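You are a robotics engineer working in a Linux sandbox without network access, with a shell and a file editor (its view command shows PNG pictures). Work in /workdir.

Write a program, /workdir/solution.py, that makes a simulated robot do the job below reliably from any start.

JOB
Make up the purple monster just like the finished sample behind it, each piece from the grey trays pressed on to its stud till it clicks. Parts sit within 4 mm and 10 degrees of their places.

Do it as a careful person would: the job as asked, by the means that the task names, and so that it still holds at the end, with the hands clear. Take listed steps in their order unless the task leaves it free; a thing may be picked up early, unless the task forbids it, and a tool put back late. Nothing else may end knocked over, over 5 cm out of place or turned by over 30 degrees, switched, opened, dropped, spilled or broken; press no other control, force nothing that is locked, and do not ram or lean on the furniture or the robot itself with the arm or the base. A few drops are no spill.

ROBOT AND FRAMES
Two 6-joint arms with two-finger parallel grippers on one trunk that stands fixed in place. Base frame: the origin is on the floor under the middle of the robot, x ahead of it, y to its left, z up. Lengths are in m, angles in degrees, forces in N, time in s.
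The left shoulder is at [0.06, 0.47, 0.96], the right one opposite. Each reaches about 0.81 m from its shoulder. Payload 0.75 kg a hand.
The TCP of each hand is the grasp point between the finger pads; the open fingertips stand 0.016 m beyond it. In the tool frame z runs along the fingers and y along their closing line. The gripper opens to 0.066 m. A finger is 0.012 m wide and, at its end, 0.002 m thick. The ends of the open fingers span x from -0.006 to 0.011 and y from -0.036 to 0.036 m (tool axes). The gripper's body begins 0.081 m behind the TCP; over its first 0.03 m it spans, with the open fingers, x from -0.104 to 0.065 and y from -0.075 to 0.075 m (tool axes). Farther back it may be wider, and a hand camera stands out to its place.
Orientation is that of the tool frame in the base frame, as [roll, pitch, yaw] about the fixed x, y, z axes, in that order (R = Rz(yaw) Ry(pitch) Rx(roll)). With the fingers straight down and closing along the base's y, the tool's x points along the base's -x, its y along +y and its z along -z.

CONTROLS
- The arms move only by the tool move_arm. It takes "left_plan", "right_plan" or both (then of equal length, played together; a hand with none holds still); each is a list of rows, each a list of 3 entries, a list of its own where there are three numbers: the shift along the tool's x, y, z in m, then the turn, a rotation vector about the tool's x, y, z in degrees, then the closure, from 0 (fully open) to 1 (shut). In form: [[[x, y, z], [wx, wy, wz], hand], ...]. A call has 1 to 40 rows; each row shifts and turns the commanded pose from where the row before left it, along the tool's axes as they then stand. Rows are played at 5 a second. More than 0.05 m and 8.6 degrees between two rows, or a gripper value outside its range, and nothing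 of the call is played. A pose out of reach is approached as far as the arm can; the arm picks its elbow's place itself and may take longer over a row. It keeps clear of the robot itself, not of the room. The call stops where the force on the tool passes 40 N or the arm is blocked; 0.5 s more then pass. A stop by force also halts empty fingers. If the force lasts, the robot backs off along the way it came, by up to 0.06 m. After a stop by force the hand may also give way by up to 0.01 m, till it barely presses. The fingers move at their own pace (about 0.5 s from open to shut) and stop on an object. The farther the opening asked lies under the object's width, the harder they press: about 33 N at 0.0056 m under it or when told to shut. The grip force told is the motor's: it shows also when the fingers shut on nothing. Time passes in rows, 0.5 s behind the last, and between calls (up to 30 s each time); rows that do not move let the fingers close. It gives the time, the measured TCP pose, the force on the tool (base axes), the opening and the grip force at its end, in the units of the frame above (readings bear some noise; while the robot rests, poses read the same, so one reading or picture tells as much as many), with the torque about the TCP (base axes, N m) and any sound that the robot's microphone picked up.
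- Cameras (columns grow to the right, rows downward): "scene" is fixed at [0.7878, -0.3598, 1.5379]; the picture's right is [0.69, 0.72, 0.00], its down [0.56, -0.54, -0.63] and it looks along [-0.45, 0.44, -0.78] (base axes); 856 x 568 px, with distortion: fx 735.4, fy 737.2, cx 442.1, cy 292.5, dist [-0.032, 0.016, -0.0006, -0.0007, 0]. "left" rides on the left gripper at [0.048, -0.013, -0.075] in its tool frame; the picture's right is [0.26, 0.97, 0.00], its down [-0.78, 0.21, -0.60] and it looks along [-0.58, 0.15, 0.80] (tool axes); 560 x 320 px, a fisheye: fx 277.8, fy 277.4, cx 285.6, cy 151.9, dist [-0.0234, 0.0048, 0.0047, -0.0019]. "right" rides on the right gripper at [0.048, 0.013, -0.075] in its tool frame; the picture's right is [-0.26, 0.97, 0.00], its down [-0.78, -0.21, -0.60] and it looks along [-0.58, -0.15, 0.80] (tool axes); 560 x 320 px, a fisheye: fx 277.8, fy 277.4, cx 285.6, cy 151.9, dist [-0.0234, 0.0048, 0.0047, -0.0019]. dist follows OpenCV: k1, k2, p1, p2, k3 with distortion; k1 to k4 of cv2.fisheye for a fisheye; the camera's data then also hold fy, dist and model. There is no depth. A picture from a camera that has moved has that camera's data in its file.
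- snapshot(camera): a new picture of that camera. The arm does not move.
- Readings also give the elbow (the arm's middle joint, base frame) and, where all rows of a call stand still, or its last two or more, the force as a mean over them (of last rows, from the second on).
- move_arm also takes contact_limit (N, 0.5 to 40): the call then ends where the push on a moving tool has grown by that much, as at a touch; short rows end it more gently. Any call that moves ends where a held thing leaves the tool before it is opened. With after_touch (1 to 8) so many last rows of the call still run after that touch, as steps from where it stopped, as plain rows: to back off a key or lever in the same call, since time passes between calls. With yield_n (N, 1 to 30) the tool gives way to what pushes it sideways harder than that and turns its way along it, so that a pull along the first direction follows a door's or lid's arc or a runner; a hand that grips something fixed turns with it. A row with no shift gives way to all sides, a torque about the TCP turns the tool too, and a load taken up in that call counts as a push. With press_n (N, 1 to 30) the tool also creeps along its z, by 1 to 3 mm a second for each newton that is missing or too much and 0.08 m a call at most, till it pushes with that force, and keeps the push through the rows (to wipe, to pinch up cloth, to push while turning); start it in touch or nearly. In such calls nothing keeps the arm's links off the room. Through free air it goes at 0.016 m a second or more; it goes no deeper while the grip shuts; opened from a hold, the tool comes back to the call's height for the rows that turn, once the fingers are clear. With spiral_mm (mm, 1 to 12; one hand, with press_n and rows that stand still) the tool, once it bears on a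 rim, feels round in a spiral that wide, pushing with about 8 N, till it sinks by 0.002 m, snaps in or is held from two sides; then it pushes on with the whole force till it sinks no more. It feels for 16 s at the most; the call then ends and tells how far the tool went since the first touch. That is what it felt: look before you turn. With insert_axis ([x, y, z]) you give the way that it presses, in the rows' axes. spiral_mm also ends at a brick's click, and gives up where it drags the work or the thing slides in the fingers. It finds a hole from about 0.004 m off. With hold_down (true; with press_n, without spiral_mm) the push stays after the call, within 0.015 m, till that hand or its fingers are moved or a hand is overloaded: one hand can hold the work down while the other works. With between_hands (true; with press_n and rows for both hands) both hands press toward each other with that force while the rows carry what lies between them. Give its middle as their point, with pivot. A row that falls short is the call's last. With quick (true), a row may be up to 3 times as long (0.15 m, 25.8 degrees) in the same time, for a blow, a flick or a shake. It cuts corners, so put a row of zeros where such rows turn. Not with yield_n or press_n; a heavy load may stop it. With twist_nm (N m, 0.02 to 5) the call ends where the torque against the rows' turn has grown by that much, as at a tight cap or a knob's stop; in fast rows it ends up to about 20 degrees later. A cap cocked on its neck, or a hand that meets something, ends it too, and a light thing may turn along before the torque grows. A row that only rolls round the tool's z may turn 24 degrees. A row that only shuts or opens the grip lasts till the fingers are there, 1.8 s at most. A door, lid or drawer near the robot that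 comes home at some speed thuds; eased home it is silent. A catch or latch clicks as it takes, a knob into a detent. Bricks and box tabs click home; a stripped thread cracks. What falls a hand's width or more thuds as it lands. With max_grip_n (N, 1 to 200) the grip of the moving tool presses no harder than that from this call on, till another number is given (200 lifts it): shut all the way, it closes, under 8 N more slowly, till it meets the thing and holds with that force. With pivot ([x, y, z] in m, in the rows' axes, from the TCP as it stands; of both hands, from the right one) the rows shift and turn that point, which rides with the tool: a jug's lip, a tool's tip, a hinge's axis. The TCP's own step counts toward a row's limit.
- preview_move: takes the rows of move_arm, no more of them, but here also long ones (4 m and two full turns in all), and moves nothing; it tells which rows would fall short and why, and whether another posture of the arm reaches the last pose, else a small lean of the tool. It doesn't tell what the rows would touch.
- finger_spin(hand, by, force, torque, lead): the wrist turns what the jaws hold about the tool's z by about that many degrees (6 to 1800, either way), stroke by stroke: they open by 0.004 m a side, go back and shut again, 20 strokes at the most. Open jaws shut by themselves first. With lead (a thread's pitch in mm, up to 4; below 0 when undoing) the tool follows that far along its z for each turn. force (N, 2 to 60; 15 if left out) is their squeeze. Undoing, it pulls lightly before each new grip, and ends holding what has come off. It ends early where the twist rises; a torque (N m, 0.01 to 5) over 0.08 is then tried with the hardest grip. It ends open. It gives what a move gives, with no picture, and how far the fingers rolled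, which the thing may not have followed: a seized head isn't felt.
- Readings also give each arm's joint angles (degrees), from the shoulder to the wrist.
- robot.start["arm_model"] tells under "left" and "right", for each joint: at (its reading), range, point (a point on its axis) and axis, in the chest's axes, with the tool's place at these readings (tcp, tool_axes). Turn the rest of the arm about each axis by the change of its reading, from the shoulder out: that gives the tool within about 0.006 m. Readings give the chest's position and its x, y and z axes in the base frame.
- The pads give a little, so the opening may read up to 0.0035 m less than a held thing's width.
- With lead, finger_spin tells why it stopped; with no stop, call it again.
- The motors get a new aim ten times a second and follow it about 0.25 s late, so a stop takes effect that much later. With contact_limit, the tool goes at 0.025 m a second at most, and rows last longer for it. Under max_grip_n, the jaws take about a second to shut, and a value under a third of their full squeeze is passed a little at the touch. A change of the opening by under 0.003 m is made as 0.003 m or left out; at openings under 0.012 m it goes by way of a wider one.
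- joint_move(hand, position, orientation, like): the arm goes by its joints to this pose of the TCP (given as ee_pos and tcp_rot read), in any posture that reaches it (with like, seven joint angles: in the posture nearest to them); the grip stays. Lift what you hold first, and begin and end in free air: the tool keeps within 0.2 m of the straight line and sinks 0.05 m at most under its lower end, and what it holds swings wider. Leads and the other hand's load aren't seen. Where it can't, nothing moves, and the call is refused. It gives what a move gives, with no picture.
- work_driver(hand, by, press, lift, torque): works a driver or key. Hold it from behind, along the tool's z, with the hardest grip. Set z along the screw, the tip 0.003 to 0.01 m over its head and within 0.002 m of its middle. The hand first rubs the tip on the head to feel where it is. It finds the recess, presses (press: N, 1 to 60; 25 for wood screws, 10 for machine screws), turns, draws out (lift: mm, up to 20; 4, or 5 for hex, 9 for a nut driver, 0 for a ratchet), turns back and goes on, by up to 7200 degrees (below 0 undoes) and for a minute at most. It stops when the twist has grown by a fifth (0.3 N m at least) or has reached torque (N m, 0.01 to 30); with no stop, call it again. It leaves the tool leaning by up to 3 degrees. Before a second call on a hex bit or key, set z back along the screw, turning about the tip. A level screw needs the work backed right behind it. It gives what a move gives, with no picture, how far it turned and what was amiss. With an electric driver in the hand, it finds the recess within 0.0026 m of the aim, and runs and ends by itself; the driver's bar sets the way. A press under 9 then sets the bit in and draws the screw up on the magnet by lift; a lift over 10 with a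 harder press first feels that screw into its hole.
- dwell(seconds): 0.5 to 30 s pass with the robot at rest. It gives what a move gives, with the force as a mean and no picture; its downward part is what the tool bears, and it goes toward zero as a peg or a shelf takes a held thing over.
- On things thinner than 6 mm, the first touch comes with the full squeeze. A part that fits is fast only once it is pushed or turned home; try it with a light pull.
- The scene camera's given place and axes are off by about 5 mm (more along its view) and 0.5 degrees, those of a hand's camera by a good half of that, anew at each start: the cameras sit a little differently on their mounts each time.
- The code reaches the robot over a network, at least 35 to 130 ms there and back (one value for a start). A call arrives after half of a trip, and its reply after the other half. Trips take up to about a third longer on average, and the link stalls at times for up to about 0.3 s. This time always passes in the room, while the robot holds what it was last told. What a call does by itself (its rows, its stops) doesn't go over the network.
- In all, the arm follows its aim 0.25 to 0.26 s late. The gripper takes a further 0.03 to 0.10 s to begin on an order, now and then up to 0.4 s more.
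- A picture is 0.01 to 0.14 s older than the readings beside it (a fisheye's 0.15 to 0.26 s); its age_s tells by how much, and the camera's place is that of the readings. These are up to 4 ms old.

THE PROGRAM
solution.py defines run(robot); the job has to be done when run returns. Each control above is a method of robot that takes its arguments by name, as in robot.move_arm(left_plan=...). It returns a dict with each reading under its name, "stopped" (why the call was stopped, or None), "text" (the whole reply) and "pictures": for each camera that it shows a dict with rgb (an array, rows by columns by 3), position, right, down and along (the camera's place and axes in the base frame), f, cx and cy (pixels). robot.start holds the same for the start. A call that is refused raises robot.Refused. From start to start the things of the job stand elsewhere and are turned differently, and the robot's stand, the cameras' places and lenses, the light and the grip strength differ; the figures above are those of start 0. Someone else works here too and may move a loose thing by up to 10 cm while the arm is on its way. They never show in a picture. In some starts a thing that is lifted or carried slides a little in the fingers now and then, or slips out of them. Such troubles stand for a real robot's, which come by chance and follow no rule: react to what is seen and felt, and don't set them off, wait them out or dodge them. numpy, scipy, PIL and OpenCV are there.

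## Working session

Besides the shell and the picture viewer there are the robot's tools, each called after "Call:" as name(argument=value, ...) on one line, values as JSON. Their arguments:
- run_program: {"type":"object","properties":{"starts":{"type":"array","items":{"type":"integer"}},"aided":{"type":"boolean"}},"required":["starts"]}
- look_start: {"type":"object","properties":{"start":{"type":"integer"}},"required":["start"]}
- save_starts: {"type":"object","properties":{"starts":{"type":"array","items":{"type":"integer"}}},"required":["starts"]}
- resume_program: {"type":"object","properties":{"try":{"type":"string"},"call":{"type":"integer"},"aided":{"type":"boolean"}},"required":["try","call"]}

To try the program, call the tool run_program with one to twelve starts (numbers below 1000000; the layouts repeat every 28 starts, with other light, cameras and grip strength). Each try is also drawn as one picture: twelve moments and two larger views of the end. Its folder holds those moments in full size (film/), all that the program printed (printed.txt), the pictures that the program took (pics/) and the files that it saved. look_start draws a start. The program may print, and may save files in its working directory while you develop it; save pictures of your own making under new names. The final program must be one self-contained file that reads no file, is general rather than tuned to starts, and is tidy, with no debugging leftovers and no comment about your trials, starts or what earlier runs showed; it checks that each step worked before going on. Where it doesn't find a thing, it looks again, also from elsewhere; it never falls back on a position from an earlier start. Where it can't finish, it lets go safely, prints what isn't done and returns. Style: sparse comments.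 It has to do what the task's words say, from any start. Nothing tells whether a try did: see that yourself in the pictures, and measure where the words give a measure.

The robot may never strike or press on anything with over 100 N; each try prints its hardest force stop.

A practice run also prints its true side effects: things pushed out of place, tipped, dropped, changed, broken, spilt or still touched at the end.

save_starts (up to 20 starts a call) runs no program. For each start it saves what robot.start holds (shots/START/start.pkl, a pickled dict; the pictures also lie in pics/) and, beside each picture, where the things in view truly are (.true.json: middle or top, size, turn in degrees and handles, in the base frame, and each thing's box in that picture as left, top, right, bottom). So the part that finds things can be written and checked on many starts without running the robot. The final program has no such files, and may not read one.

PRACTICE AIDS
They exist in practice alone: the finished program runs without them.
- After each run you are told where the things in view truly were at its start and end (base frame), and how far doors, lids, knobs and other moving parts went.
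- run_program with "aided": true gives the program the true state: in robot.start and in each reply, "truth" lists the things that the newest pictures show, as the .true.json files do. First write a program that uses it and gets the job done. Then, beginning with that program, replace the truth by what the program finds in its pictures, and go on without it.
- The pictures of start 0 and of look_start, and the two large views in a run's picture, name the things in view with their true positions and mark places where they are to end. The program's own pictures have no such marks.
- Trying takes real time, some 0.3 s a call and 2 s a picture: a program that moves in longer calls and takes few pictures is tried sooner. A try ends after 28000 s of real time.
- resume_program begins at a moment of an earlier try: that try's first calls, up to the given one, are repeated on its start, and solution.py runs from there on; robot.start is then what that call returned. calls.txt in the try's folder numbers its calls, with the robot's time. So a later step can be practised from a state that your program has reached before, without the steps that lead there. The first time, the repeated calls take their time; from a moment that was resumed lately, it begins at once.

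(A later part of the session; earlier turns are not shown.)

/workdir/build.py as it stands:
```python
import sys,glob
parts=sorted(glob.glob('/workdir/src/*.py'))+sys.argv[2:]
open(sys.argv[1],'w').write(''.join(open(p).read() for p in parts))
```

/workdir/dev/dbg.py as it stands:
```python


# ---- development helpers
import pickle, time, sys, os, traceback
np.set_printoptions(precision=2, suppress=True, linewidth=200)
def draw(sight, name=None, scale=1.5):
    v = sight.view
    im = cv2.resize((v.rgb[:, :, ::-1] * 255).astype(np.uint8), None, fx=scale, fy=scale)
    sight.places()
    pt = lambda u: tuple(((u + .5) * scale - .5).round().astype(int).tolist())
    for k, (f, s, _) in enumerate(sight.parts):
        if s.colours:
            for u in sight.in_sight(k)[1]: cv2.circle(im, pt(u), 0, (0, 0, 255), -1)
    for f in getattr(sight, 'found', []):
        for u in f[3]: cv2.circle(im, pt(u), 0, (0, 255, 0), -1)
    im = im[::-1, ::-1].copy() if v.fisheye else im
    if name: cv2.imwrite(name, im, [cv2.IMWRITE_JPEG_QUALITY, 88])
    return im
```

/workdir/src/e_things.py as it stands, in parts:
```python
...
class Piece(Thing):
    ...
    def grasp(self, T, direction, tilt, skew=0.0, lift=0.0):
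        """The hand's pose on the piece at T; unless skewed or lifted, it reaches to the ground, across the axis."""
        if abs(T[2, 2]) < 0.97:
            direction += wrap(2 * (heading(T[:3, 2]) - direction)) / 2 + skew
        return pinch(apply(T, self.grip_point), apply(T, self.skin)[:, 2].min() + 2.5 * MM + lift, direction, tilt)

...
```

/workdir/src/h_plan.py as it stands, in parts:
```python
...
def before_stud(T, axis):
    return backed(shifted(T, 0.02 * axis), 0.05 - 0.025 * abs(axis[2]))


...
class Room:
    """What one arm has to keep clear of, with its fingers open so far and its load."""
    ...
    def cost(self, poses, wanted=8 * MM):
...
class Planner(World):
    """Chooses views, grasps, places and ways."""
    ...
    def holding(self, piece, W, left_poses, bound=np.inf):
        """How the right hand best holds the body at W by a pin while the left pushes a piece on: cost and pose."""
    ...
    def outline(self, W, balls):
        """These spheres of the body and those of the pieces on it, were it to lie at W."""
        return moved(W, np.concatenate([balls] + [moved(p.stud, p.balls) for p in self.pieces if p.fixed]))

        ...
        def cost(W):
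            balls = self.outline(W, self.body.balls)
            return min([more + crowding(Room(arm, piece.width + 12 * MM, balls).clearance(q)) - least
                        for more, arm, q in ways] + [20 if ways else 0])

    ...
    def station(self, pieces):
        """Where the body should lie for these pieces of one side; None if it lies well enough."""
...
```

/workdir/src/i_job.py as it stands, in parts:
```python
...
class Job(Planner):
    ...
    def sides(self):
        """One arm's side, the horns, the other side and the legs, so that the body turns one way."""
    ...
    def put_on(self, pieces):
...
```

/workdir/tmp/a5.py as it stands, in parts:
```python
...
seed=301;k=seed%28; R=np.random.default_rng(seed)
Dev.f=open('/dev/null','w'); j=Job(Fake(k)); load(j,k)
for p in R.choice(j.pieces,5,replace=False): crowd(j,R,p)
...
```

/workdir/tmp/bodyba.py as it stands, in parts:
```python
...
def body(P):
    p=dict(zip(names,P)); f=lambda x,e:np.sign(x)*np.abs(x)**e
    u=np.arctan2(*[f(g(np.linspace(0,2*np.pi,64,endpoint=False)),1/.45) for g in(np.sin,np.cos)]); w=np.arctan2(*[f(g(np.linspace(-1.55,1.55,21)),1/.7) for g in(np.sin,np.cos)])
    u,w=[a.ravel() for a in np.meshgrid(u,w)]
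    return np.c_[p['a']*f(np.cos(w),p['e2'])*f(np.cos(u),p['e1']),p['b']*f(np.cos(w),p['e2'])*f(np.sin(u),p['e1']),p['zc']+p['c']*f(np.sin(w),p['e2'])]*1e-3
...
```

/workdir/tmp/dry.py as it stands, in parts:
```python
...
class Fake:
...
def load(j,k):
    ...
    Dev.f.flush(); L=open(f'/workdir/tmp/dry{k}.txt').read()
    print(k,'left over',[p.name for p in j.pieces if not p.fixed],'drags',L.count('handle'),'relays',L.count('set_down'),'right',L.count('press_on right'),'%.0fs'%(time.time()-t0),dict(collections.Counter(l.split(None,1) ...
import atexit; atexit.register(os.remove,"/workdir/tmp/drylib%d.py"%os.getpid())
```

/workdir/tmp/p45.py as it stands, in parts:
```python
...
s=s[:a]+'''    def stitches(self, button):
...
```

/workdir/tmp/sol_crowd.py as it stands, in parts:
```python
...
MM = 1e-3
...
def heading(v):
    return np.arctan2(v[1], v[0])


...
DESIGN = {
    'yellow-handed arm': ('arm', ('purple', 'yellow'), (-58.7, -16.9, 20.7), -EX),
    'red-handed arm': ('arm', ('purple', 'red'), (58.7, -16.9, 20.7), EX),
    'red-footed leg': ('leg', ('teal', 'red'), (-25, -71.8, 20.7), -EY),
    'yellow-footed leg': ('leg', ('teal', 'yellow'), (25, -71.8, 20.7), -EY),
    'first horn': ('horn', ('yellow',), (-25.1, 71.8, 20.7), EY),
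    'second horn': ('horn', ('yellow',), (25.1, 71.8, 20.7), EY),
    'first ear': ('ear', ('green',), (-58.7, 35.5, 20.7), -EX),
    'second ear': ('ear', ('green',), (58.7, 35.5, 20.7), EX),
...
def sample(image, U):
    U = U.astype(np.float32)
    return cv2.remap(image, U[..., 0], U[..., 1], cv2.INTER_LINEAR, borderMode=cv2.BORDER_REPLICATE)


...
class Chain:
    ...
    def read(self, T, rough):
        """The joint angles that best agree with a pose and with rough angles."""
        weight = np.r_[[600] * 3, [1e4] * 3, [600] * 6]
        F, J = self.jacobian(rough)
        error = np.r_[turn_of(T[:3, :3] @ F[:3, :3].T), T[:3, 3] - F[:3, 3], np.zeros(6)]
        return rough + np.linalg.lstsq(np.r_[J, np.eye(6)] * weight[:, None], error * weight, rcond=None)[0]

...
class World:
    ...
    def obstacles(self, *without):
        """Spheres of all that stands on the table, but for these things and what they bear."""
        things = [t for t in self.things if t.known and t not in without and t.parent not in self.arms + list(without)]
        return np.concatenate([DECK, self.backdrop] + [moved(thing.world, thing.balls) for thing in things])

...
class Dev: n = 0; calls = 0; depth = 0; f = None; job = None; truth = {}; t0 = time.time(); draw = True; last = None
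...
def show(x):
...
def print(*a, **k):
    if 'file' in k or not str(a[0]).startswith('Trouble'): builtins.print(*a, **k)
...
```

```bash
cd /workdir; grep -v "arrive\|push\|look\|->" tmp/dry309.txt | cut -c1-170 | grep -m1 -B22 -A3 "no room"; cat > tmp/dry5.py <<'E'
# each side piece put on last
from dry import *
import io,contextlib,collections
for k in map(int,sys.argv[1:]):
    res=[]; t0=time.time()
    for name in ('red-handed arm','yellow-handed arm','first ear','second horn','red-footed leg'):
        Dev.f=open(f'/workdir/tmp/dryL{k}.txt','w'); Dev.calls=0; j=Job(Fake(k)); load(j,k); j.survey=lambda:None; j.inspect=lambda:[]
        p=[p for p in j.pieces if p.name==name][0]; S=[q for q in j.sides() if q is not p]
        with contextlib.redirect_stdout(io.StringIO()):
            j.put_on(S); j.put_on([p])
        Dev.f.flush(); L=open(f'/workdir/tmp/dryL{k}.txt').read()
        if not p.fixed: res.append((name,dict(collections.Counter(l.split(None,1)[1].strip()[8:50] for l in L.splitlines() if 'TROUBLE' in l or 'Traceback' in l))))
    print(k,res,'%.0fs'%(time.time()-t0),flush=True)
E
cd tmp; (timeout 560 python dry5.py 1 3 5 7 9 > d5a.txt 2>&1 &); timeout 560 python dry5.py 0 2 4 6 8 > d5b.txt 2>&1; sleep 5; cat d5a.txt d5b.txt
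```

```text
 216   take_hold left body  0.025 [0.003 0.008]
 227   station [red-footed leg yellow-footed leg]
 227  route red-footed leg
 227  pick left red-footed leg [0.66 0 0 0]
 227   take_hold left red-footed leg  0.047 [0.022 0.029]
 234   in hand [25.31  0.    5.9 ] [-1. -0.  0.] w 0.0257
 234  press_on left red-footed leg
 235   hold_down red-footed leg [<476 312 777 h64 t0> <485 330 827 h64 t0>]
 244   withdraw left red-footed leg
 250 advance yellow-footed leg False
 250  present yellow-footed leg
 250   station [yellow-footed leg]
 250  route yellow-footed leg
 250  pick left yellow-footed leg [0.192 0 0 0]
 250   take_hold left yellow-footed leg  0.047 [0.022 0.029]
 258   in hand [25.31  0.    5.9 ] [-1. -0.  0.] w 0.0257
 258  press_on left yellow-footed leg
 259   hold_down yellow-footed leg [<431 334 777 h64 t0> <440 352 827 h64 t0>]
 268   withdraw left yellow-footed leg
 274 advance red-handed arm False
 274  present red-handed arm
 274   station [red-handed arm]
 274    TROUBLE there is no room to work on the body
 274 recover
 277 advance red-handed arm True
 279  present red-handed arm
1 [('red-handed arm', {'there is no room to work on the body': 12})] 118s
3 [] 103s
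5 [] 174s
7 [] 119s
0 [] 143s
2 [] 154s
4 [] 153s
```

```bash
cd /workdir/tmp; pkill -f dry5; cat > a7.py <<'E'
from dry import *
import io,contextlib
k=1; Dev.f=open('/dev/null','w'); j=Job(Fake(k)); load(j,k); j.survey=lambda:None; j.inspect=lambda:[]
p=[p for p in j.pieces if p.name=='red-handed arm'][0]; S=[q for q in j.sides() if q is not p]
with contextlib.redirect_stdout(io.StringIO()): j.put_on(S)
print(show(j.body.world), j.sample.middle, [t.middle for t in j.trays])
sc=Planner.station_cost
def f(s,pieces,h,W,bound=np.inf):
    room = Room(s.left, p.width + 8 * MM, s.obstacles(s.body), s.outline(W, s.body.core)); S=W@p.stud; T=p.grasp(S,heading(S[:3,2]),0); poses=T,before_stud(T,S[:3,2])
    print(show(W),'left %.1f'%room.cost(poses),'hold %.1f'%s.holding(p,W,poses)[0],'hind %.1f'%h[0](W)); return sc(s,pieces,h,W,bound)
Planner.station_cost=f
try: print(show(j.station([p])))
except Trouble as e: print(e)
import matplotlib
E
sed -i '$d' a7.py; python a7.py
```

```text
<412 242 750 h144 t0> [0.69 0.26 0.83] [array([0.47, 0.59, 0.76]), array([0.47, 0.01, 0.76])]
<402 245 750 h60 t0> left 0.1 hold inf hind 0.0
<422 234 750 h60 t0> left 0.1 hold inf hind 0.0
<402 224 750 h75 t0> left 0.1 hold inf hind 0.0
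<402 265 750 h45 t0> left 0.0 hold inf hind 0.0
<422 214 750 h75 t0> left 0.1 hold inf hind 0.0
<442 224 750 h60 t0> left 0.1 hold inf hind 0.0
<422 254 750 h45 t0> left 0.0 hold inf hind 0.0
<412 265 750 h60 t0> left 0.0 hold inf hind 0.0
<402 255 750 h75 t0> left 0.1 hold inf hind 0.0
<402 224 750 h90 t0> left 0.2 hold inf hind 0.0
<402 285 750 h30 t0> left 0.0 hold inf hind 0.0
<432 254 750 h60 t0> left 0.0 hold inf hind 0.0
<422 274 750 h30 t0> left 0.0 hold inf hind 0.0
<442 224 750 h75 t0> left 0.1 hold inf hind 0.0
<442 264 750 h45 t0> left 0.0 hold inf hind 0.0
<412 285 750 h45 t0> left 0.0 hold inf hind 0.0
<462 254 750 h45 t0> left 0.0 hold inf hind 0.0
<402 224 750 h105 t0> left 0.3 hold inf hind 0.0
<422 244 750 h75 t0> left 0.1 hold inf hind 0.0
<422 234 750 h90 t0> left 0.2 hold inf hind 0.0
<452 214 750 h90 t0> left 0.2 hold inf hind 0.0
<442 264 750 h30 t0> left 0.7 hold inf hind 0.0
<462 274 750 h30 t0> left inf hold inf hind 0.0
<432 294 750 h30 t0> left 0.0 hold inf hind 0.0
<402 255 750 h90 t0> left 0.2 hold inf hind 0.0
<432 224 750 h105 t0> left 0.3 hold inf hind 0.0
<412 224 750 h120 t0> left 0.6 hold inf hind 0.0
<412 244 750 h105 t0> left 0.3 hold inf hind 0.0
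<442 244 750 h90 t0> left 0.2 hold inf hind 0.0
<402 245 750 h120 t0> left 0.5 hold inf hind 0.0
<402 265 750 h105 t0> left 0.3 hold inf hind 0.0
<402 234 750 h135 t0> left 0.9 hold inf hind 0.0
<432 254 750 h105 t0> left 0.3 hold inf hind 0.0
<432 234 750 h120 t0> left 0.5 hold inf hind 0.0
<422 254 750 h120 t0> left 0.5 hold inf hind 0.0
<402 245 750 h150 t0> left inf hold inf hind 0.0
<422 244 750 h135 t0> left 0.8 hold inf hind 0.0
<422 234 750 h150 t0> left inf hold inf hind 0.0
<442 234 750 h135 t0> left 0.8 hold inf hind 0.0
<452 244 750 h120 t0> left 0.5 hold inf hind 0.0
<402 265 750 h135 t0> left 0.8 hold inf hind 0.0
<452 234 750 h150 t0> left inf hold inf hind 0.0
<412 265 750 h150 t0> left inf hold inf hind 0.0
<473 234 750 h135 t0> left 0.8 hold inf hind 0.0
<473 224 750 h150 t0> left inf hold inf hind 0.0
there is no room to work on the body
```

```bash
cd /workdir/tmp; (timeout 570 python dry2.py $(seq 1 2 27) > d2a.txt 2>&1 &); timeout 570 python dry2.py $(seq 0 2 26) > d2b.txt 2>&1; sleep 3; cat d2a.txt d2b.txt | cut -c1-160
```

```text
1  d6 r3 26s 
3  d4 r1 27s 
5  d6 r4 40s 
7  d4 r5 26s 
9  d4 r5 27s 
11  d5 r7 29s 
13  d4 r1 19s 
15  d4 r4 30s 
17  d4 r5 34s 
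19  d4 r2 24s 
21  d4 r6 38s 
23  d4 r2 25s 
25  d4 r8 34s 
27  d4 r3 24s 
0  d4 r5 35s 
2  d4 r3 37s 
4  d4 r4 34s 
6  d4 r4 37s 
8  d4 r4 39s 
10  d5 r3 35s 
12  d9 r5 31s 
14  d4 r5 43s 
16  d5 r0 20s 
18  d5 r1 21s 
20  d4 r4 36s 
22  d4 r5 29s 
24  d4 r4 26s 
26  d4 r4 25s 
```

```bash
cd /workdir; python build.py solution.py; awk 'length>120' solution.py | wc -l; grep -n "open(\|pickle\|Dev\b\|truth" solution.py; python -m pyflakes solution.py 2>&1 | head; wc -l solution.py; cp solution.py old/solution_044.py; rm -rf old/src12; cp -r src old/src12; sed -n 1,40p solution.py
```

```text
0
python3.13: No module named pyflakes
2276 solution.py
"""Builds the purple monster from the pieces in the grey trays."""
from contextlib import suppress
from functools import cached_property, partial
from itertools import combinations, product
from operator import itemgetter

import cv2
import numpy as np
from scipy.ndimage import maximum_filter1d
from scipy.spatial import ConvexHull
from scipy.spatial.distance import cdist
from scipy.spatial.transform import Rotation

MM = 1e-3
DEG = np.pi / 180
EX, EY, EZ = np.eye(3)
DOWN = np.diag([-1.0, 1.0, -1.0])
TABLE_Z = 0.75
TRAY_Z = 0.754
first_item = itemgetter(0)


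# ---------------------------------------------------------------- geometry

def norm(v):
    return np.linalg.norm(v, axis=-1)


def unit(v):
    return v / (norm(v)[..., None] + 1e-12)


def turn(vector):
    return cv2.Rodrigues(np.asarray(vector, float))[0]


def turn_of(R):
    return Rotation.from_matrix(R[:3, :3]).as_rotvec()
```

Call:
run_program(starts=[115,116,117,118,119,120,121,122,123,136,137,138])

```text
start 115: the program ran to its end; ended at 1260 s after 625 calls; force stops 0; side effects: none; picture: runs/044_start115/film.png
truly, at the start (base frame, m): monster body middle [0.381, 0.173, 0.771], turned 61.0 degrees; monster big eye middle [0.335, -0.155, 0.766], turned -93.0 degrees; monster nose middle [0.337, -0.1, 0.762], turned -93.0 degrees; monster small eye middle [0.262, 0.019, 0.765], turned -93.0 degrees; monster belly button middle [0.26, -0.036, 0.76], turned -93.0 degrees; monster horn middle [0.38, 0.579, 0.765], turned 80.0 degrees; monster ear middle [0.342, 0.015, 0.766], turned -93.0 degrees; monster yellow-handed arm middle [0.286, 0.453, 0.764], turned -96.0 degrees; monster red-footed leg middle [0.304, 0.617, 0.767], turned -96.0 degrees; monster small eye middle [0.257, -0.091, 0.765], turned -93.0 degrees; monster belly button middle [0.255, -0.146, 0.76], turned -93.0 degrees; monster horn middle [0.371, 0.484, 0.765], turned 80.0 degrees; monster ear middle [0.34, -0.045, 0.766], turned -93.0 degrees; monster red-handed arm middle [0.296, 0.563, 0.764], turned -96.0 degrees; monster yellow-footed leg middle [0.293, 0.508, 0.767], turned -96.0 degrees; face tray middle [0.298, -0.068, 0.755], turned -93.0 degrees
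truly, at the end (base frame, m): monster body middle [0.326, 0.185, 0.771], turned 167.0 degrees; monster big eye middle [0.316, 0.145, 0.808], turned -43.0 degrees; monster nose middle [0.324, 0.179, 0.804], turned -108.0 degrees; monster small eye middle [0.286, 0.163, 0.807], turned -141.0 degrees; monster belly button middle [0.354, 0.221, 0.801], turned 164.0 degrees; monster horn middle [0.28, 0.101, 0.771], turned 167.0 degrees; monster ear middle [0.247, 0.166, 0.771], turned 77.0 degrees; monster yellow-handed arm middle [0.415, 0.18, 0.771], turned -103.0 degrees; monster red-footed leg middle [0.373, 0.279, 0.771], turned -13.0 degrees; monster small eye middle [0.352, 0.148, 0.807], turned 26.0 degrees; monster belly button middle [0.317, 0.23, 0.801], turned -12.0 degrees; monster horn middle [0.329, 0.089, 0.771], turned 167.0 degrees; monster ear middle [0.388, 0.133, 0.771], turned -103.0 degrees; monster red-handed arm middle [0.244, 0.22, 0.771], turned 77.0 degrees; monster yellow-footed leg middle [0.324, 0.29, 0.771], turned -13.0 degrees; limb tray middle [0.323, 0.53, 0.755], turned -96.0 degrees
Trouble: the big eye sits badly in the hand.
All pieces are on.

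start 116: the program ran to its end; ended at 1421 s after 695 calls; force stops 0; side effects: none; picture: runs/044_start116/film.png
truly, at the start (base frame, m): monster body middle [0.446, 0.205, 0.771], turned -171.0 degrees; monster big eye middle [0.419, -0.189, 0.766], turned -78.0 degrees; monster nose middle [0.407, -0.136, 0.762], turned -78.0 degrees; monster small eye middle [0.306, -0.039, 0.765], turned -78.0 degrees; monster belly button middle [0.317, -0.093, 0.76], turned -78.0 degrees; monster horn middle [0.392, 0.568, 0.765], turned 93.0 degrees; monster ear middle [0.384, -0.023, 0.766], turned -78.0 degrees; monster yellow-handed arm middle [0.328, 0.424, 0.764], turned -83.0 degrees; monster red-footed leg middle [0.309, 0.588, 0.767], turned -83.0 degrees; monster small eye middle [0.328, -0.147, 0.765], turned -78.0 degrees; monster belly button middle [0.339, -0.201, 0.76], turned -78.0 degrees; monster horn middle [0.404, 0.473, 0.765], turned 93.0 degrees; monster ear middle [0.396, -0.082, 0.766], turned -78.0 degrees; monster red-handed arm middle [0.314, 0.533, 0.764], turned -83.0 degrees; monster yellow-footed leg middle [0.323, 0.479, 0.767], turned -83.0 degrees; face tray middle [0.362, -0.114, 0.755], turned -78.0 degrees
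truly, at the end (base frame, m): monster body middle [0.343, 0.171, 0.771], turned 150.0 degrees; monster big eye middle [0.323, 0.136, 0.808], turned -89.0 degrees; monster nose middle [0.34, 0.166, 0.804], turned -52.0 degrees; monster small eye middle [0.357, 0.128, 0.807], turned -65.0 degrees; monster belly button middle [0.381, 0.198, 0.801], turned -29.0 degrees; monster horn middle [0.318, 0.079, 0.771], turned 150.0 degrees; monster ear middle [0.263, 0.177, 0.771], turned 60.0 degrees; monster yellow-handed arm middle [0.427, 0.141, 0.771], turned -120.0 degrees; monster red-footed leg middle [0.417, 0.247, 0.771], turned -30.0 degrees; monster small eye middle [0.299, 0.163, 0.807], turned -73.0 degrees; monster belly button middle [0.348, 0.217, 0.801], turned -30.0 degrees; monster horn middle [0.275, 0.104, 0.771], turned 150.0 degrees; monster ear middle [0.387, 0.104, 0.771], turned -120.0 degrees; monster red-handed arm middle [0.276, 0.229, 0.771], turned 60.0 degrees; monster yellow-footed leg middle [0.374, 0.272, 0.771], turned -30.0 degrees; limb tray middle [0.347, 0.507, 0.755], turned -83.0 degrees
truly, parts that move: row counter button slides from 0 (shut) to 4 (open) mm: -0 at the start, -0 to -0 on the way, -0 at the end
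All pieces are on.

start 117: the program ran to its end; ended at 1441 s after 704 calls; force stops 0; side effects: none; picture: runs/044_start117/film.png
truly, at the start (base frame, m): monster body middle [0.533, 0.153, 0.771], turned -152.0 degrees; monster big eye middle [0.533, -0.255, 0.766], turned -86.0 degrees; monster nose middle [0.529, -0.201, 0.762], turned -86.0 degrees; monster small eye middle [0.44, -0.092, 0.765], turned -86.0 degrees; monster belly button middle [0.445, -0.147, 0.76], turned -86.0 degrees; monster horn middle [0.54, 0.57, 0.765], turned 91.0 degrees; monster ear middle [0.52, -0.086, 0.766], turned -86.0 degrees; monster yellow-handed arm middle [0.472, 0.429, 0.764], turned -85.0 degrees; monster red-footed leg middle [0.458, 0.593, 0.767], turned -85.0 degrees; monster small eye middle [0.449, -0.202, 0.765], turned -86.0 degrees; monster belly button middle [0.453, -0.257, 0.76], turned -86.0 degrees; monster horn middle [0.549, 0.476, 0.765], turned 91.0 degrees; monster ear middle [0.525, -0.146, 0.766], turned -86.0 degrees; monster red-handed arm middle [0.462, 0.538, 0.764], turned -85.0 degrees; monster yellow-footed leg middle [0.469, 0.484, 0.767], turned -85.0 degrees; face tray middle [0.487, -0.174, 0.755], turned -86.0 degrees
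truly, at the end (base frame, m): monster body middle [0.449, 0.103, 0.771], turned 166.0 degrees; monster big eye middle [0.439, 0.063, 0.808], turned -69.0 degrees; monster nose middle [0.447, 0.097, 0.804], turned -113.0 degrees; monster small eye middle [0.408, 0.082, 0.807], turned -93.0 degrees; monster belly button middle [0.477, 0.139, 0.801], turned -13.0 degrees; monster horn middle [0.45, 0.007, 0.771], turned -14.0 degrees; monster ear middle [0.37, 0.086, 0.771], turned 76.0 degrees; monster yellow-handed arm middle [0.538, 0.097, 0.771], turned -104.0 degrees; monster red-footed leg middle [0.498, 0.196, 0.771], turned -14.0 degrees; monster small eye middle [0.474, 0.065, 0.807], turned -157.0 degrees; monster belly button middle [0.441, 0.148, 0.801], turned -108.0 degrees; monster horn middle [0.402, 0.02, 0.771], turned -14.0 degrees; monster ear middle [0.51, 0.05, 0.771], turned -104.0 degrees; monster red-handed arm middle [0.368, 0.14, 0.771], turned 76.0 degrees; monster yellow-footed leg middle [0.45, 0.208, 0.771], turned -14.0 degrees; limb tray middle [0.494, 0.511, 0.755], turned -85.0 degrees
Trouble: the second ear is not where it was.
All pieces are on.

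start 118: the program ran to its end; ended at 1416 s after 679 calls; force stops 0; side effects: none; picture: runs/044_start118/film.png
truly, at the start (base frame, m): monster body middle [0.502, 0.246, 0.771], turned -14.0 degrees; monster big eye middle [0.42, -0.21, 0.766], turned -92.0 degrees; monster nose middle [0.422, -0.155, 0.762], turned -92.0 degrees; monster small eye middle [0.346, -0.037, 0.765], turned -92.0 degrees; monster belly button middle [0.344, -0.092, 0.76], turned -92.0 degrees; monster horn middle [0.491, 0.551, 0.765], turned 81.0 degrees; monster ear middle [0.426, -0.04, 0.766], turned -92.0 degrees; monster yellow-handed arm middle [0.399, 0.424, 0.764], turned -95.0 degrees; monster red-footed leg middle [0.415, 0.588, 0.767], turned -95.0 degrees; monster small eye middle [0.342, -0.147, 0.765], turned -92.0 degrees; monster belly button middle [0.34, -0.202, 0.76], turned -92.0 degrees; monster horn middle [0.484, 0.457, 0.765], turned 81.0 degrees; monster ear middle [0.424, -0.1, 0.766], turned -92.0 degrees; monster red-handed arm middle [0.408, 0.533, 0.764], turned -95.0 degrees; monster yellow-footed leg middle [0.406, 0.479, 0.767], turned -95.0 degrees; face tray middle [0.383, -0.123, 0.755], turned -92.0 degrees
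truly, at the end (base frame, m): monster body middle [0.401, 0.127, 0.771], turned 163.0 degrees; monster big eye middle [0.389, 0.088, 0.808], turned -70.0 degrees; monster nose middle [0.399, 0.121, 0.804], turned -117.0 degrees; monster small eye middle [0.36, 0.108, 0.807], turned -84.0 degrees; monster belly button middle [0.432, 0.162, 0.801], turned -104.0 degrees; monster horn middle [0.351, 0.046, 0.771], turned 163.0 degrees; monster ear middle [0.322, 0.114, 0.771], turned 73.0 degrees; monster yellow-handed arm middle [0.49, 0.117, 0.771], turned -107.0 degrees; monster red-footed leg middle [0.455, 0.218, 0.771], turned -17.0 degrees; monster small eye middle [0.425, 0.089, 0.807], turned -29.0 degrees; monster belly button middle [0.395, 0.173, 0.801], turned -105.0 degrees; monster horn middle [0.399, 0.032, 0.771], turned -17.0 degrees; monster ear middle [0.46, 0.072, 0.771], turned -107.0 degrees; monster red-handed arm middle [0.322, 0.168, 0.771], turned 73.0 degrees; monster yellow-footed leg middle [0.407, 0.232, 0.771], turned -17.0 degrees; limb tray middle [0.435, 0.501, 0.755], turned -95.0 degrees
All pieces are on.

start 119: the program ran to its end; ended at 1549 s after 776 calls; force stops 0; side effects: none; picture: runs/044_start119/film.png
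truly, at the start (base frame, m): monster body middle [0.552, 0.253, 0.771], turned -21.0 degrees; monster big eye middle [0.527, -0.126, 0.766], turned -90.0 degrees; monster nose middle [0.527, -0.071, 0.762], turned -90.0 degrees; monster small eye middle [0.448, 0.044, 0.765], turned -90.0 degrees; monster belly button middle [0.448, -0.011, 0.76], turned -90.0 degrees; monster horn middle [0.531, 0.616, 0.765], turned 79.0 degrees; monster ear middle [0.528, 0.044, 0.766], turned -90.0 degrees; monster yellow-handed arm middle [0.432, 0.493, 0.764], turned -98.0 degrees; monster red-footed leg middle [0.456, 0.656, 0.767], turned -98.0 degrees; monster small eye middle [0.447, -0.066, 0.765], turned -90.0 degrees; monster belly button middle [0.447, -0.121, 0.76], turned -90.0 degrees; monster horn middle [0.518, 0.522, 0.765], turned 79.0 degrees; monster ear middle [0.527, -0.016, 0.766], turned -90.0 degrees; monster red-handed arm middle [0.447, 0.602, 0.764], turned -98.0 degrees; monster yellow-footed leg middle [0.441, 0.547, 0.767], turned -98.0 degrees; face tray middle [0.487, -0.041, 0.755], turned -90.0 degrees
truly, at the end (base frame, m): monster body middle [0.433, 0.204, 0.771], turned 151.0 degrees; monster big eye middle [0.413, 0.168, 0.808], turned -114.0 degrees; monster nose middle [0.43, 0.199, 0.804], turned -82.0 degrees; monster small eye middle [0.448, 0.161, 0.807], turned -165.0 degrees; monster belly button middle [0.47, 0.232, 0.801], turned -28.0 degrees; monster horn middle [0.41, 0.111, 0.771], turned -29.0 degrees; monster ear middle [0.352, 0.207, 0.771], turned 61.0 degrees; monster yellow-handed arm middle [0.517, 0.176, 0.771], turned -119.0 degrees; monster red-footed leg middle [0.504, 0.282, 0.771], turned -29.0 degrees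; monster small eye middle [0.388, 0.194, 0.807], turned -124.0 degrees; monster belly button middle [0.436, 0.25, 0.801], turned -28.0 degrees; monster horn middle [0.366, 0.135, 0.771], turned 151.0 degrees; monster ear middle [0.479, 0.138, 0.771], turned 61.0 degrees; monster red-handed arm middle [0.363, 0.26, 0.771], turned 61.0 degrees; monster yellow-footed leg middle [0.46, 0.306, 0.771], turned -29.0 degrees; limb tray middle [0.472, 0.568, 0.755], turned -97.0 degrees
truly, parts that move: ink pad lid turns from 0 (shut) to 178 (open) degrees: -0 at the start, -0 to -0 on the way, -0 at the end
Trouble: the fingers missed the first small eye.
All pieces are on.

start 120: the program ran to its end; ended at 1558 s after 751 calls; force stops 0; side effects: none; picture: runs/044_start120/film.png
truly, at the start (base frame, m): monster body middle [0.485, 0.264, 0.771], turned -161.0 degrees; monster big eye middle [0.433, -0.204, 0.766], turned -97.0 degrees; monster nose middle [0.44, -0.149, 0.762], turned -97.0 degrees; monster small eye middle [0.375, -0.025, 0.765], turned -97.0 degrees; monster belly button middle [0.368, -0.08, 0.76], turned -97.0 degrees; monster horn middle [0.465, 0.627, 0.765], turned 93.0 degrees; monster ear middle [0.455, -0.035, 0.766], turned -97.0 degrees; monster yellow-handed arm middle [0.4, 0.484, 0.764], turned -83.0 degrees; monster red-footed leg middle [0.382, 0.648, 0.767], turned -83.0 degrees; monster small eye middle [0.361, -0.134, 0.765], turned -97.0 degrees; monster belly button middle [0.354, -0.189, 0.76], turned -97.0 degrees; monster horn middle [0.476, 0.533, 0.765], turned 93.0 degrees; monster ear middle [0.447, -0.095, 0.766], turned -97.0 degrees; monster red-handed arm middle [0.387, 0.593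, 0.764], turned -83.0 degrees; monster yellow-footed leg middle [0.395, 0.539, 0.767], turned -83.0 degrees; face tray middle [0.404, -0.114, 0.755], turned -97.0 degrees
truly, at the end (base frame, m): monster body middle [0.407, 0.143, 0.771], turned 163.0 degrees; monster big eye middle [0.396, 0.104, 0.808], turned -63.0 degrees; monster nose middle [0.406, 0.138, 0.804], turned -32.0 degrees; monster small eye middle [0.366, 0.124, 0.807], turned -91.0 degrees; monster belly button middle [0.437, 0.178, 0.801], turned -103.0 degrees; monster horn middle [0.405, 0.048, 0.771], turned -17.0 degrees; monster ear middle [0.328, 0.129, 0.771], turned 73.0 degrees; monster yellow-handed arm middle [0.496, 0.134, 0.771], turned -107.0 degrees; monster red-footed leg middle [0.46, 0.234, 0.771], turned -17.0 degrees; monster small eye middle [0.431, 0.105, 0.807], turned 174.0 degrees; monster belly button middle [0.401, 0.189, 0.801], turned -16.0 degrees; monster horn middle [0.357, 0.062, 0.771], turned -17.0 degrees; monster ear middle [0.466, 0.088, 0.771], turned -107.0 degrees; monster red-handed arm middle [0.328, 0.184, 0.771], turned 73.0 degrees; monster yellow-footed leg middle [0.412, 0.249, 0.771], turned -17.0 degrees; limb tray middle [0.42, 0.567, 0.755], turned -83.0 degrees
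Trouble: the first ear is not where it was.
Trouble: the big eye sits badly in the hand.
All pieces are on.

start 121: the program ran to its end; ended at 1373 s after 695 calls; force stops 0; side effects: none; picture: runs/044_start121/film.png
truly, at the start (base frame, m): monster body middle [0.5, 0.193, 0.771], turned 86.0 degrees; monster big eye middle [0.492, -0.185, 0.766], turned -97.0 degrees; monster nose middle [0.498, -0.131, 0.762], turned -97.0 degrees; monster small eye middle [0.432, -0.007, 0.765], turned -97.0 degrees; monster belly button middle [0.426, -0.062, 0.76], turned -97.0 degrees; monster horn middle [0.524, 0.506, 0.765], turned 74.0 degrees; monster ear middle [0.512, -0.017, 0.766], turned -97.0 degrees; monster yellow-handed arm middle [0.417, 0.39, 0.764], turned -102.0 degrees; monster red-footed leg middle [0.452, 0.552, 0.767], turned -102.0 degrees; monster small eye middle [0.419, -0.116, 0.765], turned -97.0 degrees; monster belly button middle [0.413, -0.171, 0.76], turned -97.0 degrees; monster horn middle [0.505, 0.413, 0.765], turned 74.0 degrees; monster ear middle [0.505, -0.076, 0.766], turned -97.0 degrees; monster red-handed arm middle [0.439, 0.498, 0.764], turned -102.0 degrees; monster yellow-footed leg middle [0.43, 0.444, 0.767], turned -102.0 degrees; face tray middle [0.462, -0.096, 0.755], turned -97.0 degrees
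truly, at the end (base frame, m): monster body middle [0.417, 0.16, 0.771], turned 166.0 degrees; monster big eye middle [0.407, 0.12, 0.808], turned -31.0 degrees; monster nose middle [0.416, 0.154, 0.804], turned -19.0 degrees; monster small eye middle [0.377, 0.139, 0.807], turned -91.0 degrees; monster belly button middle [0.446, 0.196, 0.801], turned -102.0 degrees; monster horn middle [0.419, 0.065, 0.771], turned -14.0 degrees; monster ear middle [0.478, 0.107, 0.771], turned -104.0 degrees; monster yellow-handed arm middle [0.506, 0.154, 0.771], turned -104.0 degrees; monster red-footed leg middle [0.467, 0.253, 0.771], turned -14.0 degrees; monster small eye middle [0.443, 0.123, 0.807], turned -24.0 degrees; monster belly button middle [0.409, 0.206, 0.801], turned 166.0 degrees; monster horn middle [0.37, 0.077, 0.771], turned 166.0 degrees; monster ear middle [0.338, 0.143, 0.771], turned 76.0 degrees; monster red-handed arm middle [0.336, 0.197, 0.771], turned 76.0 degrees; monster yellow-footed leg middle [0.418, 0.265, 0.771], turned -14.0 degrees; limb tray middle [0.462, 0.463, 0.755], turned -102.0 degrees
Trouble: the orange button is not where it was.
All pieces are on.

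start 122: the program ran to its end; ended at 1473 s after 727 calls; force stops 0; side effects: none; picture: runs/044_start122/film.png
truly, at the start (base frame, m): monster body middle [0.458, 0.243, 0.771], turned 91.0 degrees; monster big eye middle [0.421, -0.151, 0.766], turned -84.0 degrees; monster nose middle [0.416, -0.096, 0.762], turned -84.0 degrees; monster small eye middle [0.325, 0.01, 0.765], turned -84.0 degrees; monster belly button middle [0.331, -0.044, 0.76], turned -84.0 degrees; monster horn middle [0.397, 0.611, 0.765], turned 92.0 degrees; monster ear middle [0.405, 0.018, 0.766], turned -84.0 degrees; monster yellow-handed arm middle [0.329, 0.469, 0.764], turned -84.0 degrees; monster red-footed leg middle [0.314, 0.634, 0.767], turned -84.0 degrees; monster small eye middle [0.336, -0.099, 0.765], turned -84.0 degrees; monster belly button middle [0.341, -0.154, 0.76], turned -84.0 degrees; monster horn middle [0.406, 0.517, 0.765], turned 92.0 degrees; monster ear middle [0.411, -0.042, 0.766], turned -84.0 degrees; monster red-handed arm middle [0.318, 0.579, 0.764], turned -84.0 degrees; monster yellow-footed leg middle [0.326, 0.524, 0.767], turned -84.0 degrees; face tray middle [0.373, -0.07, 0.755], turned -84.0 degrees
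truly, at the end (base frame, m): monster body middle [0.335, 0.177, 0.771], turned 163.0 degrees; monster big eye middle [0.323, 0.138, 0.808], turned -79.0 degrees; monster nose middle [0.333, 0.171, 0.804], turned -67.0 degrees; monster small eye middle [0.294, 0.158, 0.807], turned -78.0 degrees; monster belly button middle [0.365, 0.212, 0.801], turned -16.0 degrees; monster horn middle [0.332, 0.081, 0.771], turned -17.0 degrees; monster ear middle [0.255, 0.163, 0.771], turned 73.0 degrees; monster yellow-handed arm middle [0.424, 0.167, 0.771], turned -107.0 degrees; monster red-footed leg middle [0.389, 0.267, 0.771], turned -17.0 degrees; monster small eye middle [0.359, 0.138, 0.807], turned -38.0 degrees; monster belly button middle [0.329, 0.223, 0.801], turned -12.0 degrees; monster horn middle [0.284, 0.096, 0.771], turned -17.0 degrees; monster ear middle [0.394, 0.121, 0.771], turned -107.0 degrees; monster red-handed arm middle [0.256, 0.218, 0.771], turned 73.0 degrees; monster yellow-footed leg middle [0.341, 0.282, 0.771], turned -17.0 degrees; limb tray middle [0.35, 0.552, 0.755], turned -84.0 degrees
truly, parts that move: knitting mill crank turns from 0 (shut) to 360 (open) degrees: 0 at the start, 0 to 0 on the way, 0 at the end; counter reset button slides from 0 (shut) to 4 (open) mm: -0 at the start, -0 to -0 on the way, -0 at the end
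Trouble: a tray was not found.
All pieces are on.

start 123: the program ran to its end; ended at 1425 s after 737 calls; force stops 0; side effects: none; picture: runs/044_start123/film.png
truly, at the start (base frame, m): monster body middle [0.49, 0.168, 0.771], turned 170.0 degrees; monster big eye middle [0.545, -0.173, 0.766], turned -89.0 degrees; monster nose middle [0.544, -0.118, 0.762], turned -89.0 degrees; monster small eye middle [0.463, -0.004, 0.765], turned -89.0 degrees; monster belly button middle [0.464, -0.059, 0.76], turned -89.0 degrees; monster horn middle [0.589, 0.52, 0.765], turned 82.0 degrees; monster ear middle [0.543, -0.003, 0.766], turned -89.0 degrees; monster yellow-handed arm middle [0.499, 0.392, 0.764], turned -94.0 degrees; monster red-footed leg middle [0.512, 0.556, 0.767], turned -94.0 degrees; monster small eye middle [0.464, -0.114, 0.765], turned -89.0 degrees; monster belly button middle [0.465, -0.169, 0.76], turned -89.0 degrees; monster horn middle [0.583, 0.426, 0.765], turned 82.0 degrees; monster ear middle [0.544, -0.063, 0.766], turned -89.0 degrees; monster red-handed arm middle [0.506, 0.502, 0.764], turned -94.0 degrees; monster yellow-footed leg middle [0.504, 0.447, 0.767], turned -94.0 degrees; face tray middle [0.504, -0.089, 0.755], turned -89.0 degrees
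truly, at the end (base frame, m): monster body middle [0.481, 0.164, 0.771], turned 165.0 degrees; monster big eye middle [0.47, 0.125, 0.808], turned -110.0 degrees; monster nose middle [0.48, 0.159, 0.804], turned -87.0 degrees; monster small eye middle [0.44, 0.144, 0.807], turned -83.0 degrees; monster belly button middle [0.511, 0.2, 0.801], turned 166.0 degrees; monster horn middle [0.432, 0.082, 0.771], turned 165.0 degrees; monster ear middle [0.402, 0.149, 0.771], turned 75.0 degrees; monster yellow-handed arm middle [0.57, 0.156, 0.771], turned -105.0 degrees; monster red-footed leg middle [0.533, 0.256, 0.771], turned -15.0 degrees; monster small eye middle [0.506, 0.126, 0.807], turned -46.0 degrees; monster belly button middle [0.474, 0.21, 0.801], turned -102.0 degrees; monster horn middle [0.481, 0.069, 0.771], turned -15.0 degrees; monster ear middle [0.541, 0.11, 0.771], turned -105.0 degrees; monster red-handed arm middle [0.401, 0.203, 0.771], turned 75.0 degrees; monster yellow-footed leg middle [0.484, 0.27, 0.771], turned -15.0 degrees; limb tray middle [0.534, 0.47, 0.755], turned -94.0 degrees
All pieces are on.

start 136: the program ran to its end; ended at 1439 s after 686 calls; force stops 0; side effects: none; picture: runs/044_start136/film.png
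truly, at the start (base frame, m): monster body middle [0.394, 0.191, 0.771], turned 171.0 degrees; monster big eye middle [0.335, -0.223, 0.766], turned -98.0 degrees; monster nose middle [0.342, -0.169, 0.762], turned -98.0 degrees; monster small eye middle [0.279, -0.044, 0.765], turned -98.0 degrees; monster belly button middle [0.272, -0.098, 0.76], turned -98.0 degrees; monster horn middle [0.372, 0.504, 0.765], turned 95.0 degrees; monster ear middle [0.358, -0.055, 0.766], turned -98.0 degrees; monster yellow-handed arm middle [0.313, 0.358, 0.764], turned -81.0 degrees; monster red-footed leg middle [0.288, 0.521, 0.767], turned -81.0 degrees; monster small eye middle [0.264, -0.153, 0.765], turned -98.0 degrees; monster belly button middle [0.256, -0.207, 0.76], turned -98.0 degrees; monster horn middle [0.387, 0.41, 0.765], turned 95.0 degrees; monster ear middle [0.35, -0.114, 0.766], turned -98.0 degrees; monster red-handed arm middle [0.295, 0.466, 0.764], turned -81.0 degrees; monster yellow-footed leg middle [0.306, 0.412, 0.767], turned -81.0 degrees; face tray middle [0.307, -0.133, 0.755], turned -98.0 degrees
truly, at the end (base frame, m): monster body middle [0.322, 0.155, 0.771], turned 163.0 degrees; monster big eye middle [0.31, 0.116, 0.808], turned -43.0 degrees; monster nose middle [0.32, 0.15, 0.804], turned -69.0 degrees; monster small eye middle [0.281, 0.137, 0.807], turned -65.0 degrees; monster belly button middle [0.352, 0.19, 0.801], turned -18.0 degrees; monster horn middle [0.271, 0.075, 0.771], turned 163.0 degrees; monster ear middle [0.242, 0.142, 0.771], turned 73.0 degrees; monster yellow-handed arm middle [0.411, 0.145, 0.771], turned -107.0 degrees; monster red-footed leg middle [0.376, 0.246, 0.771], turned -17.0 degrees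; monster small eye middle [0.346, 0.117, 0.807], turned 163.0 degrees; monster belly button middle [0.316, 0.201, 0.801], turned -18.0 degrees; monster horn middle [0.319, 0.06, 0.771], turned 163.0 degrees; monster ear middle [0.38, 0.1, 0.771], turned -107.0 degrees; monster red-handed arm middle [0.243, 0.197, 0.771], turned 73.0 degrees; monster yellow-footed leg middle [0.328, 0.26, 0.771], turned -17.0 degrees; limb tray middle [0.329, 0.442, 0.755], turned -81.0 degrees
truly, parts that move: counter reset button slides from 0 (shut) to 4 (open) mm: -0 at the start, -0 to -0 on the way, -0 at the end
Trouble: the first ear is not where it was.
All pieces are on.

start 137: the program ran to its end; ended at 1921 s after 867 calls; force stops 0; side effects: none; picture: runs/044_start137/film.png
truly, at the start (base frame, m): monster body middle [0.448, 0.295, 0.771], turned 105.0 degrees; monster big eye middle [0.48, -0.16, 0.766], turned -97.0 degrees; monster nose middle [0.487, -0.105, 0.762], turned -97.0 degrees; monster small eye middle [0.422, 0.019, 0.765], turned -97.0 degrees; monster belly button middle [0.415, -0.036, 0.76], turned -97.0 degrees; monster horn middle [0.534, 0.585, 0.765], turned 90.0 degrees; monster ear middle [0.501, 0.009, 0.766], turned -97.0 degrees; monster yellow-handed arm middle [0.462, 0.445, 0.764], turned -86.0 degrees; monster red-footed leg middle [0.452, 0.609, 0.767], turned -86.0 degrees; monster small eye middle [0.408, -0.09, 0.765], turned -97.0 degrees; monster belly button middle [0.402, -0.145, 0.76], turned -97.0 degrees; monster horn middle [0.541, 0.49, 0.765], turned 90.0 degrees; monster ear middle [0.494, -0.05, 0.766], turned -97.0 degrees; monster red-handed arm middle [0.454, 0.554, 0.764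], turned -86.0 degrees; monster yellow-footed leg middle [0.46, 0.5, 0.767], turned -86.0 degrees; face tray middle [0.451, -0.07, 0.755], turned -97.0 degrees
truly, at the end (base frame, m): monster body middle [0.424, 0.187, 0.771], turned 160.0 degrees; monster big eye middle [0.41, 0.149, 0.808], turned -104.0 degrees; monster nose middle [0.422, 0.182, 0.804], turned -88.0 degrees; monster small eye middle [0.446, 0.147, 0.807], turned -85.0 degrees; monster belly button middle [0.456, 0.22, 0.801], turned -108.0 degrees; monster horn middle [0.369, 0.109, 0.771], turned -20.0 degrees; monster ear middle [0.48, 0.129, 0.771], turned -110.0 degrees; monster yellow-handed arm middle [0.512, 0.172, 0.771], turned -110.0 degrees; monster red-footed leg middle [0.483, 0.275, 0.771], turned -20.0 degrees; monster small eye middle [0.382, 0.171, 0.807], turned -114.0 degrees; monster belly button middle [0.401, -0.145, 0.76], turned -97.0 degrees; monster horn middle [0.416, 0.092, 0.771], turned -20.0 degrees; monster ear middle [0.344, 0.178, 0.771], turned 70.0 degrees; monster red-handed arm middle [0.347, 0.232, 0.771], turned 70.0 degrees; monster yellow-footed leg middle [0.436, 0.292, 0.771], turned -20.0 degrees; limb tray middle [0.486, 0.527, 0.755], turned -86.0 degrees
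truly, parts that move: counter reset button slides from 0 (shut) to 4 (open) mm: -0 at the start, -0 to -0 on the way, -0 at the end; knitting mill crank turns from 0 (shut) to 360 (open) degrees: 0 at the start, 0 to 0 on the way, 0 at the end
Trouble: the orange button was not found.
Trouble: the orange button was not found.
Trouble: the orange button was not found.
Not done: orange button

start 138: the program ran to its end; ended at 1844 s after 940 calls; force stops 0; side effects: none; picture: runs/044_start138/film.png
truly, at the start (base frame, m): monster body middle [0.47, 0.239, 0.771], turned -173.0 degrees; monster big eye middle [0.51, -0.151, 0.766], turned -85.0 degrees; monster nose middle [0.505, -0.097, 0.762], turned -85.0 degrees; monster small eye middle [0.414, 0.01, 0.765], turned -85.0 degrees; monster belly button middle [0.419, -0.045, 0.76], turned -85.0 degrees; monster horn middle [0.498, 0.593, 0.765], turned 96.0 degrees; monster ear middle [0.494, 0.018, 0.766], turned -85.0 degrees; monster yellow-handed arm middle [0.442, 0.446, 0.764], turned -80.0 degrees; monster red-footed leg middle [0.415, 0.609, 0.767], turned -80.0 degrees; monster small eye middle [0.425, -0.099, 0.765], turned -85.0 degrees; monster belly button middle [0.43, -0.154, 0.76], turned -85.0 degrees; monster horn middle [0.515, 0.5, 0.765], turned 96.0 degrees; monster ear middle [0.499, -0.042, 0.766], turned -85.0 degrees; monster red-handed arm middle [0.423, 0.554, 0.764], turned -80.0 degrees; monster yellow-footed leg middle [0.434, 0.501, 0.767], turned -80.0 degrees; face tray middle [0.462, -0.071, 0.755], turned -85.0 degrees
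truly, at the end (base frame, m): monster body middle [0.414, 0.194, 0.771], turned -31.0 degrees; monster big eye middle [0.435, 0.229, 0.808], turned -93.0 degrees; monster nose middle [0.417, 0.199, 0.804], turned -60.0 degrees; monster small eye middle [0.458, 0.202, 0.807], turned -68.0 degrees; monster belly button middle [0.376, 0.167, 0.801], turned -30.0 degrees; monster horn middle [0.44, 0.285, 0.771], turned 149.0 degrees; monster ear middle [0.494, 0.187, 0.771], turned -121.0 degrees; monster yellow-handed arm middle [0.33, 0.225, 0.771], turned 59.0 degrees; monster red-footed leg middle [0.339, 0.119, 0.771], turned 149.0 degrees; monster small eye middle [0.4, 0.237, 0.807], turned -4.0 degrees; monster belly button middle [0.408, 0.148, 0.801], turned -31.0 degrees; monster horn middle [0.483, 0.259, 0.771], turned 149.0 degrees; monster ear middle [0.37, 0.262, 0.771], turned 59.0 degrees; monster red-handed arm middle [0.48, 0.134, 0.771], turned -121.0 degrees; monster yellow-footed leg middle [0.382, 0.093, 0.771], turned 149.0 degrees; limb tray middle [0.459, 0.531, 0.755], turned -79.0 degrees
Trouble: the second horn does not go on.
Trouble: the second horn sits badly in the hand.
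Trouble: the fingers missed the second horn.
Trouble: the fingers missed the second horn.
All pieces are on.
```

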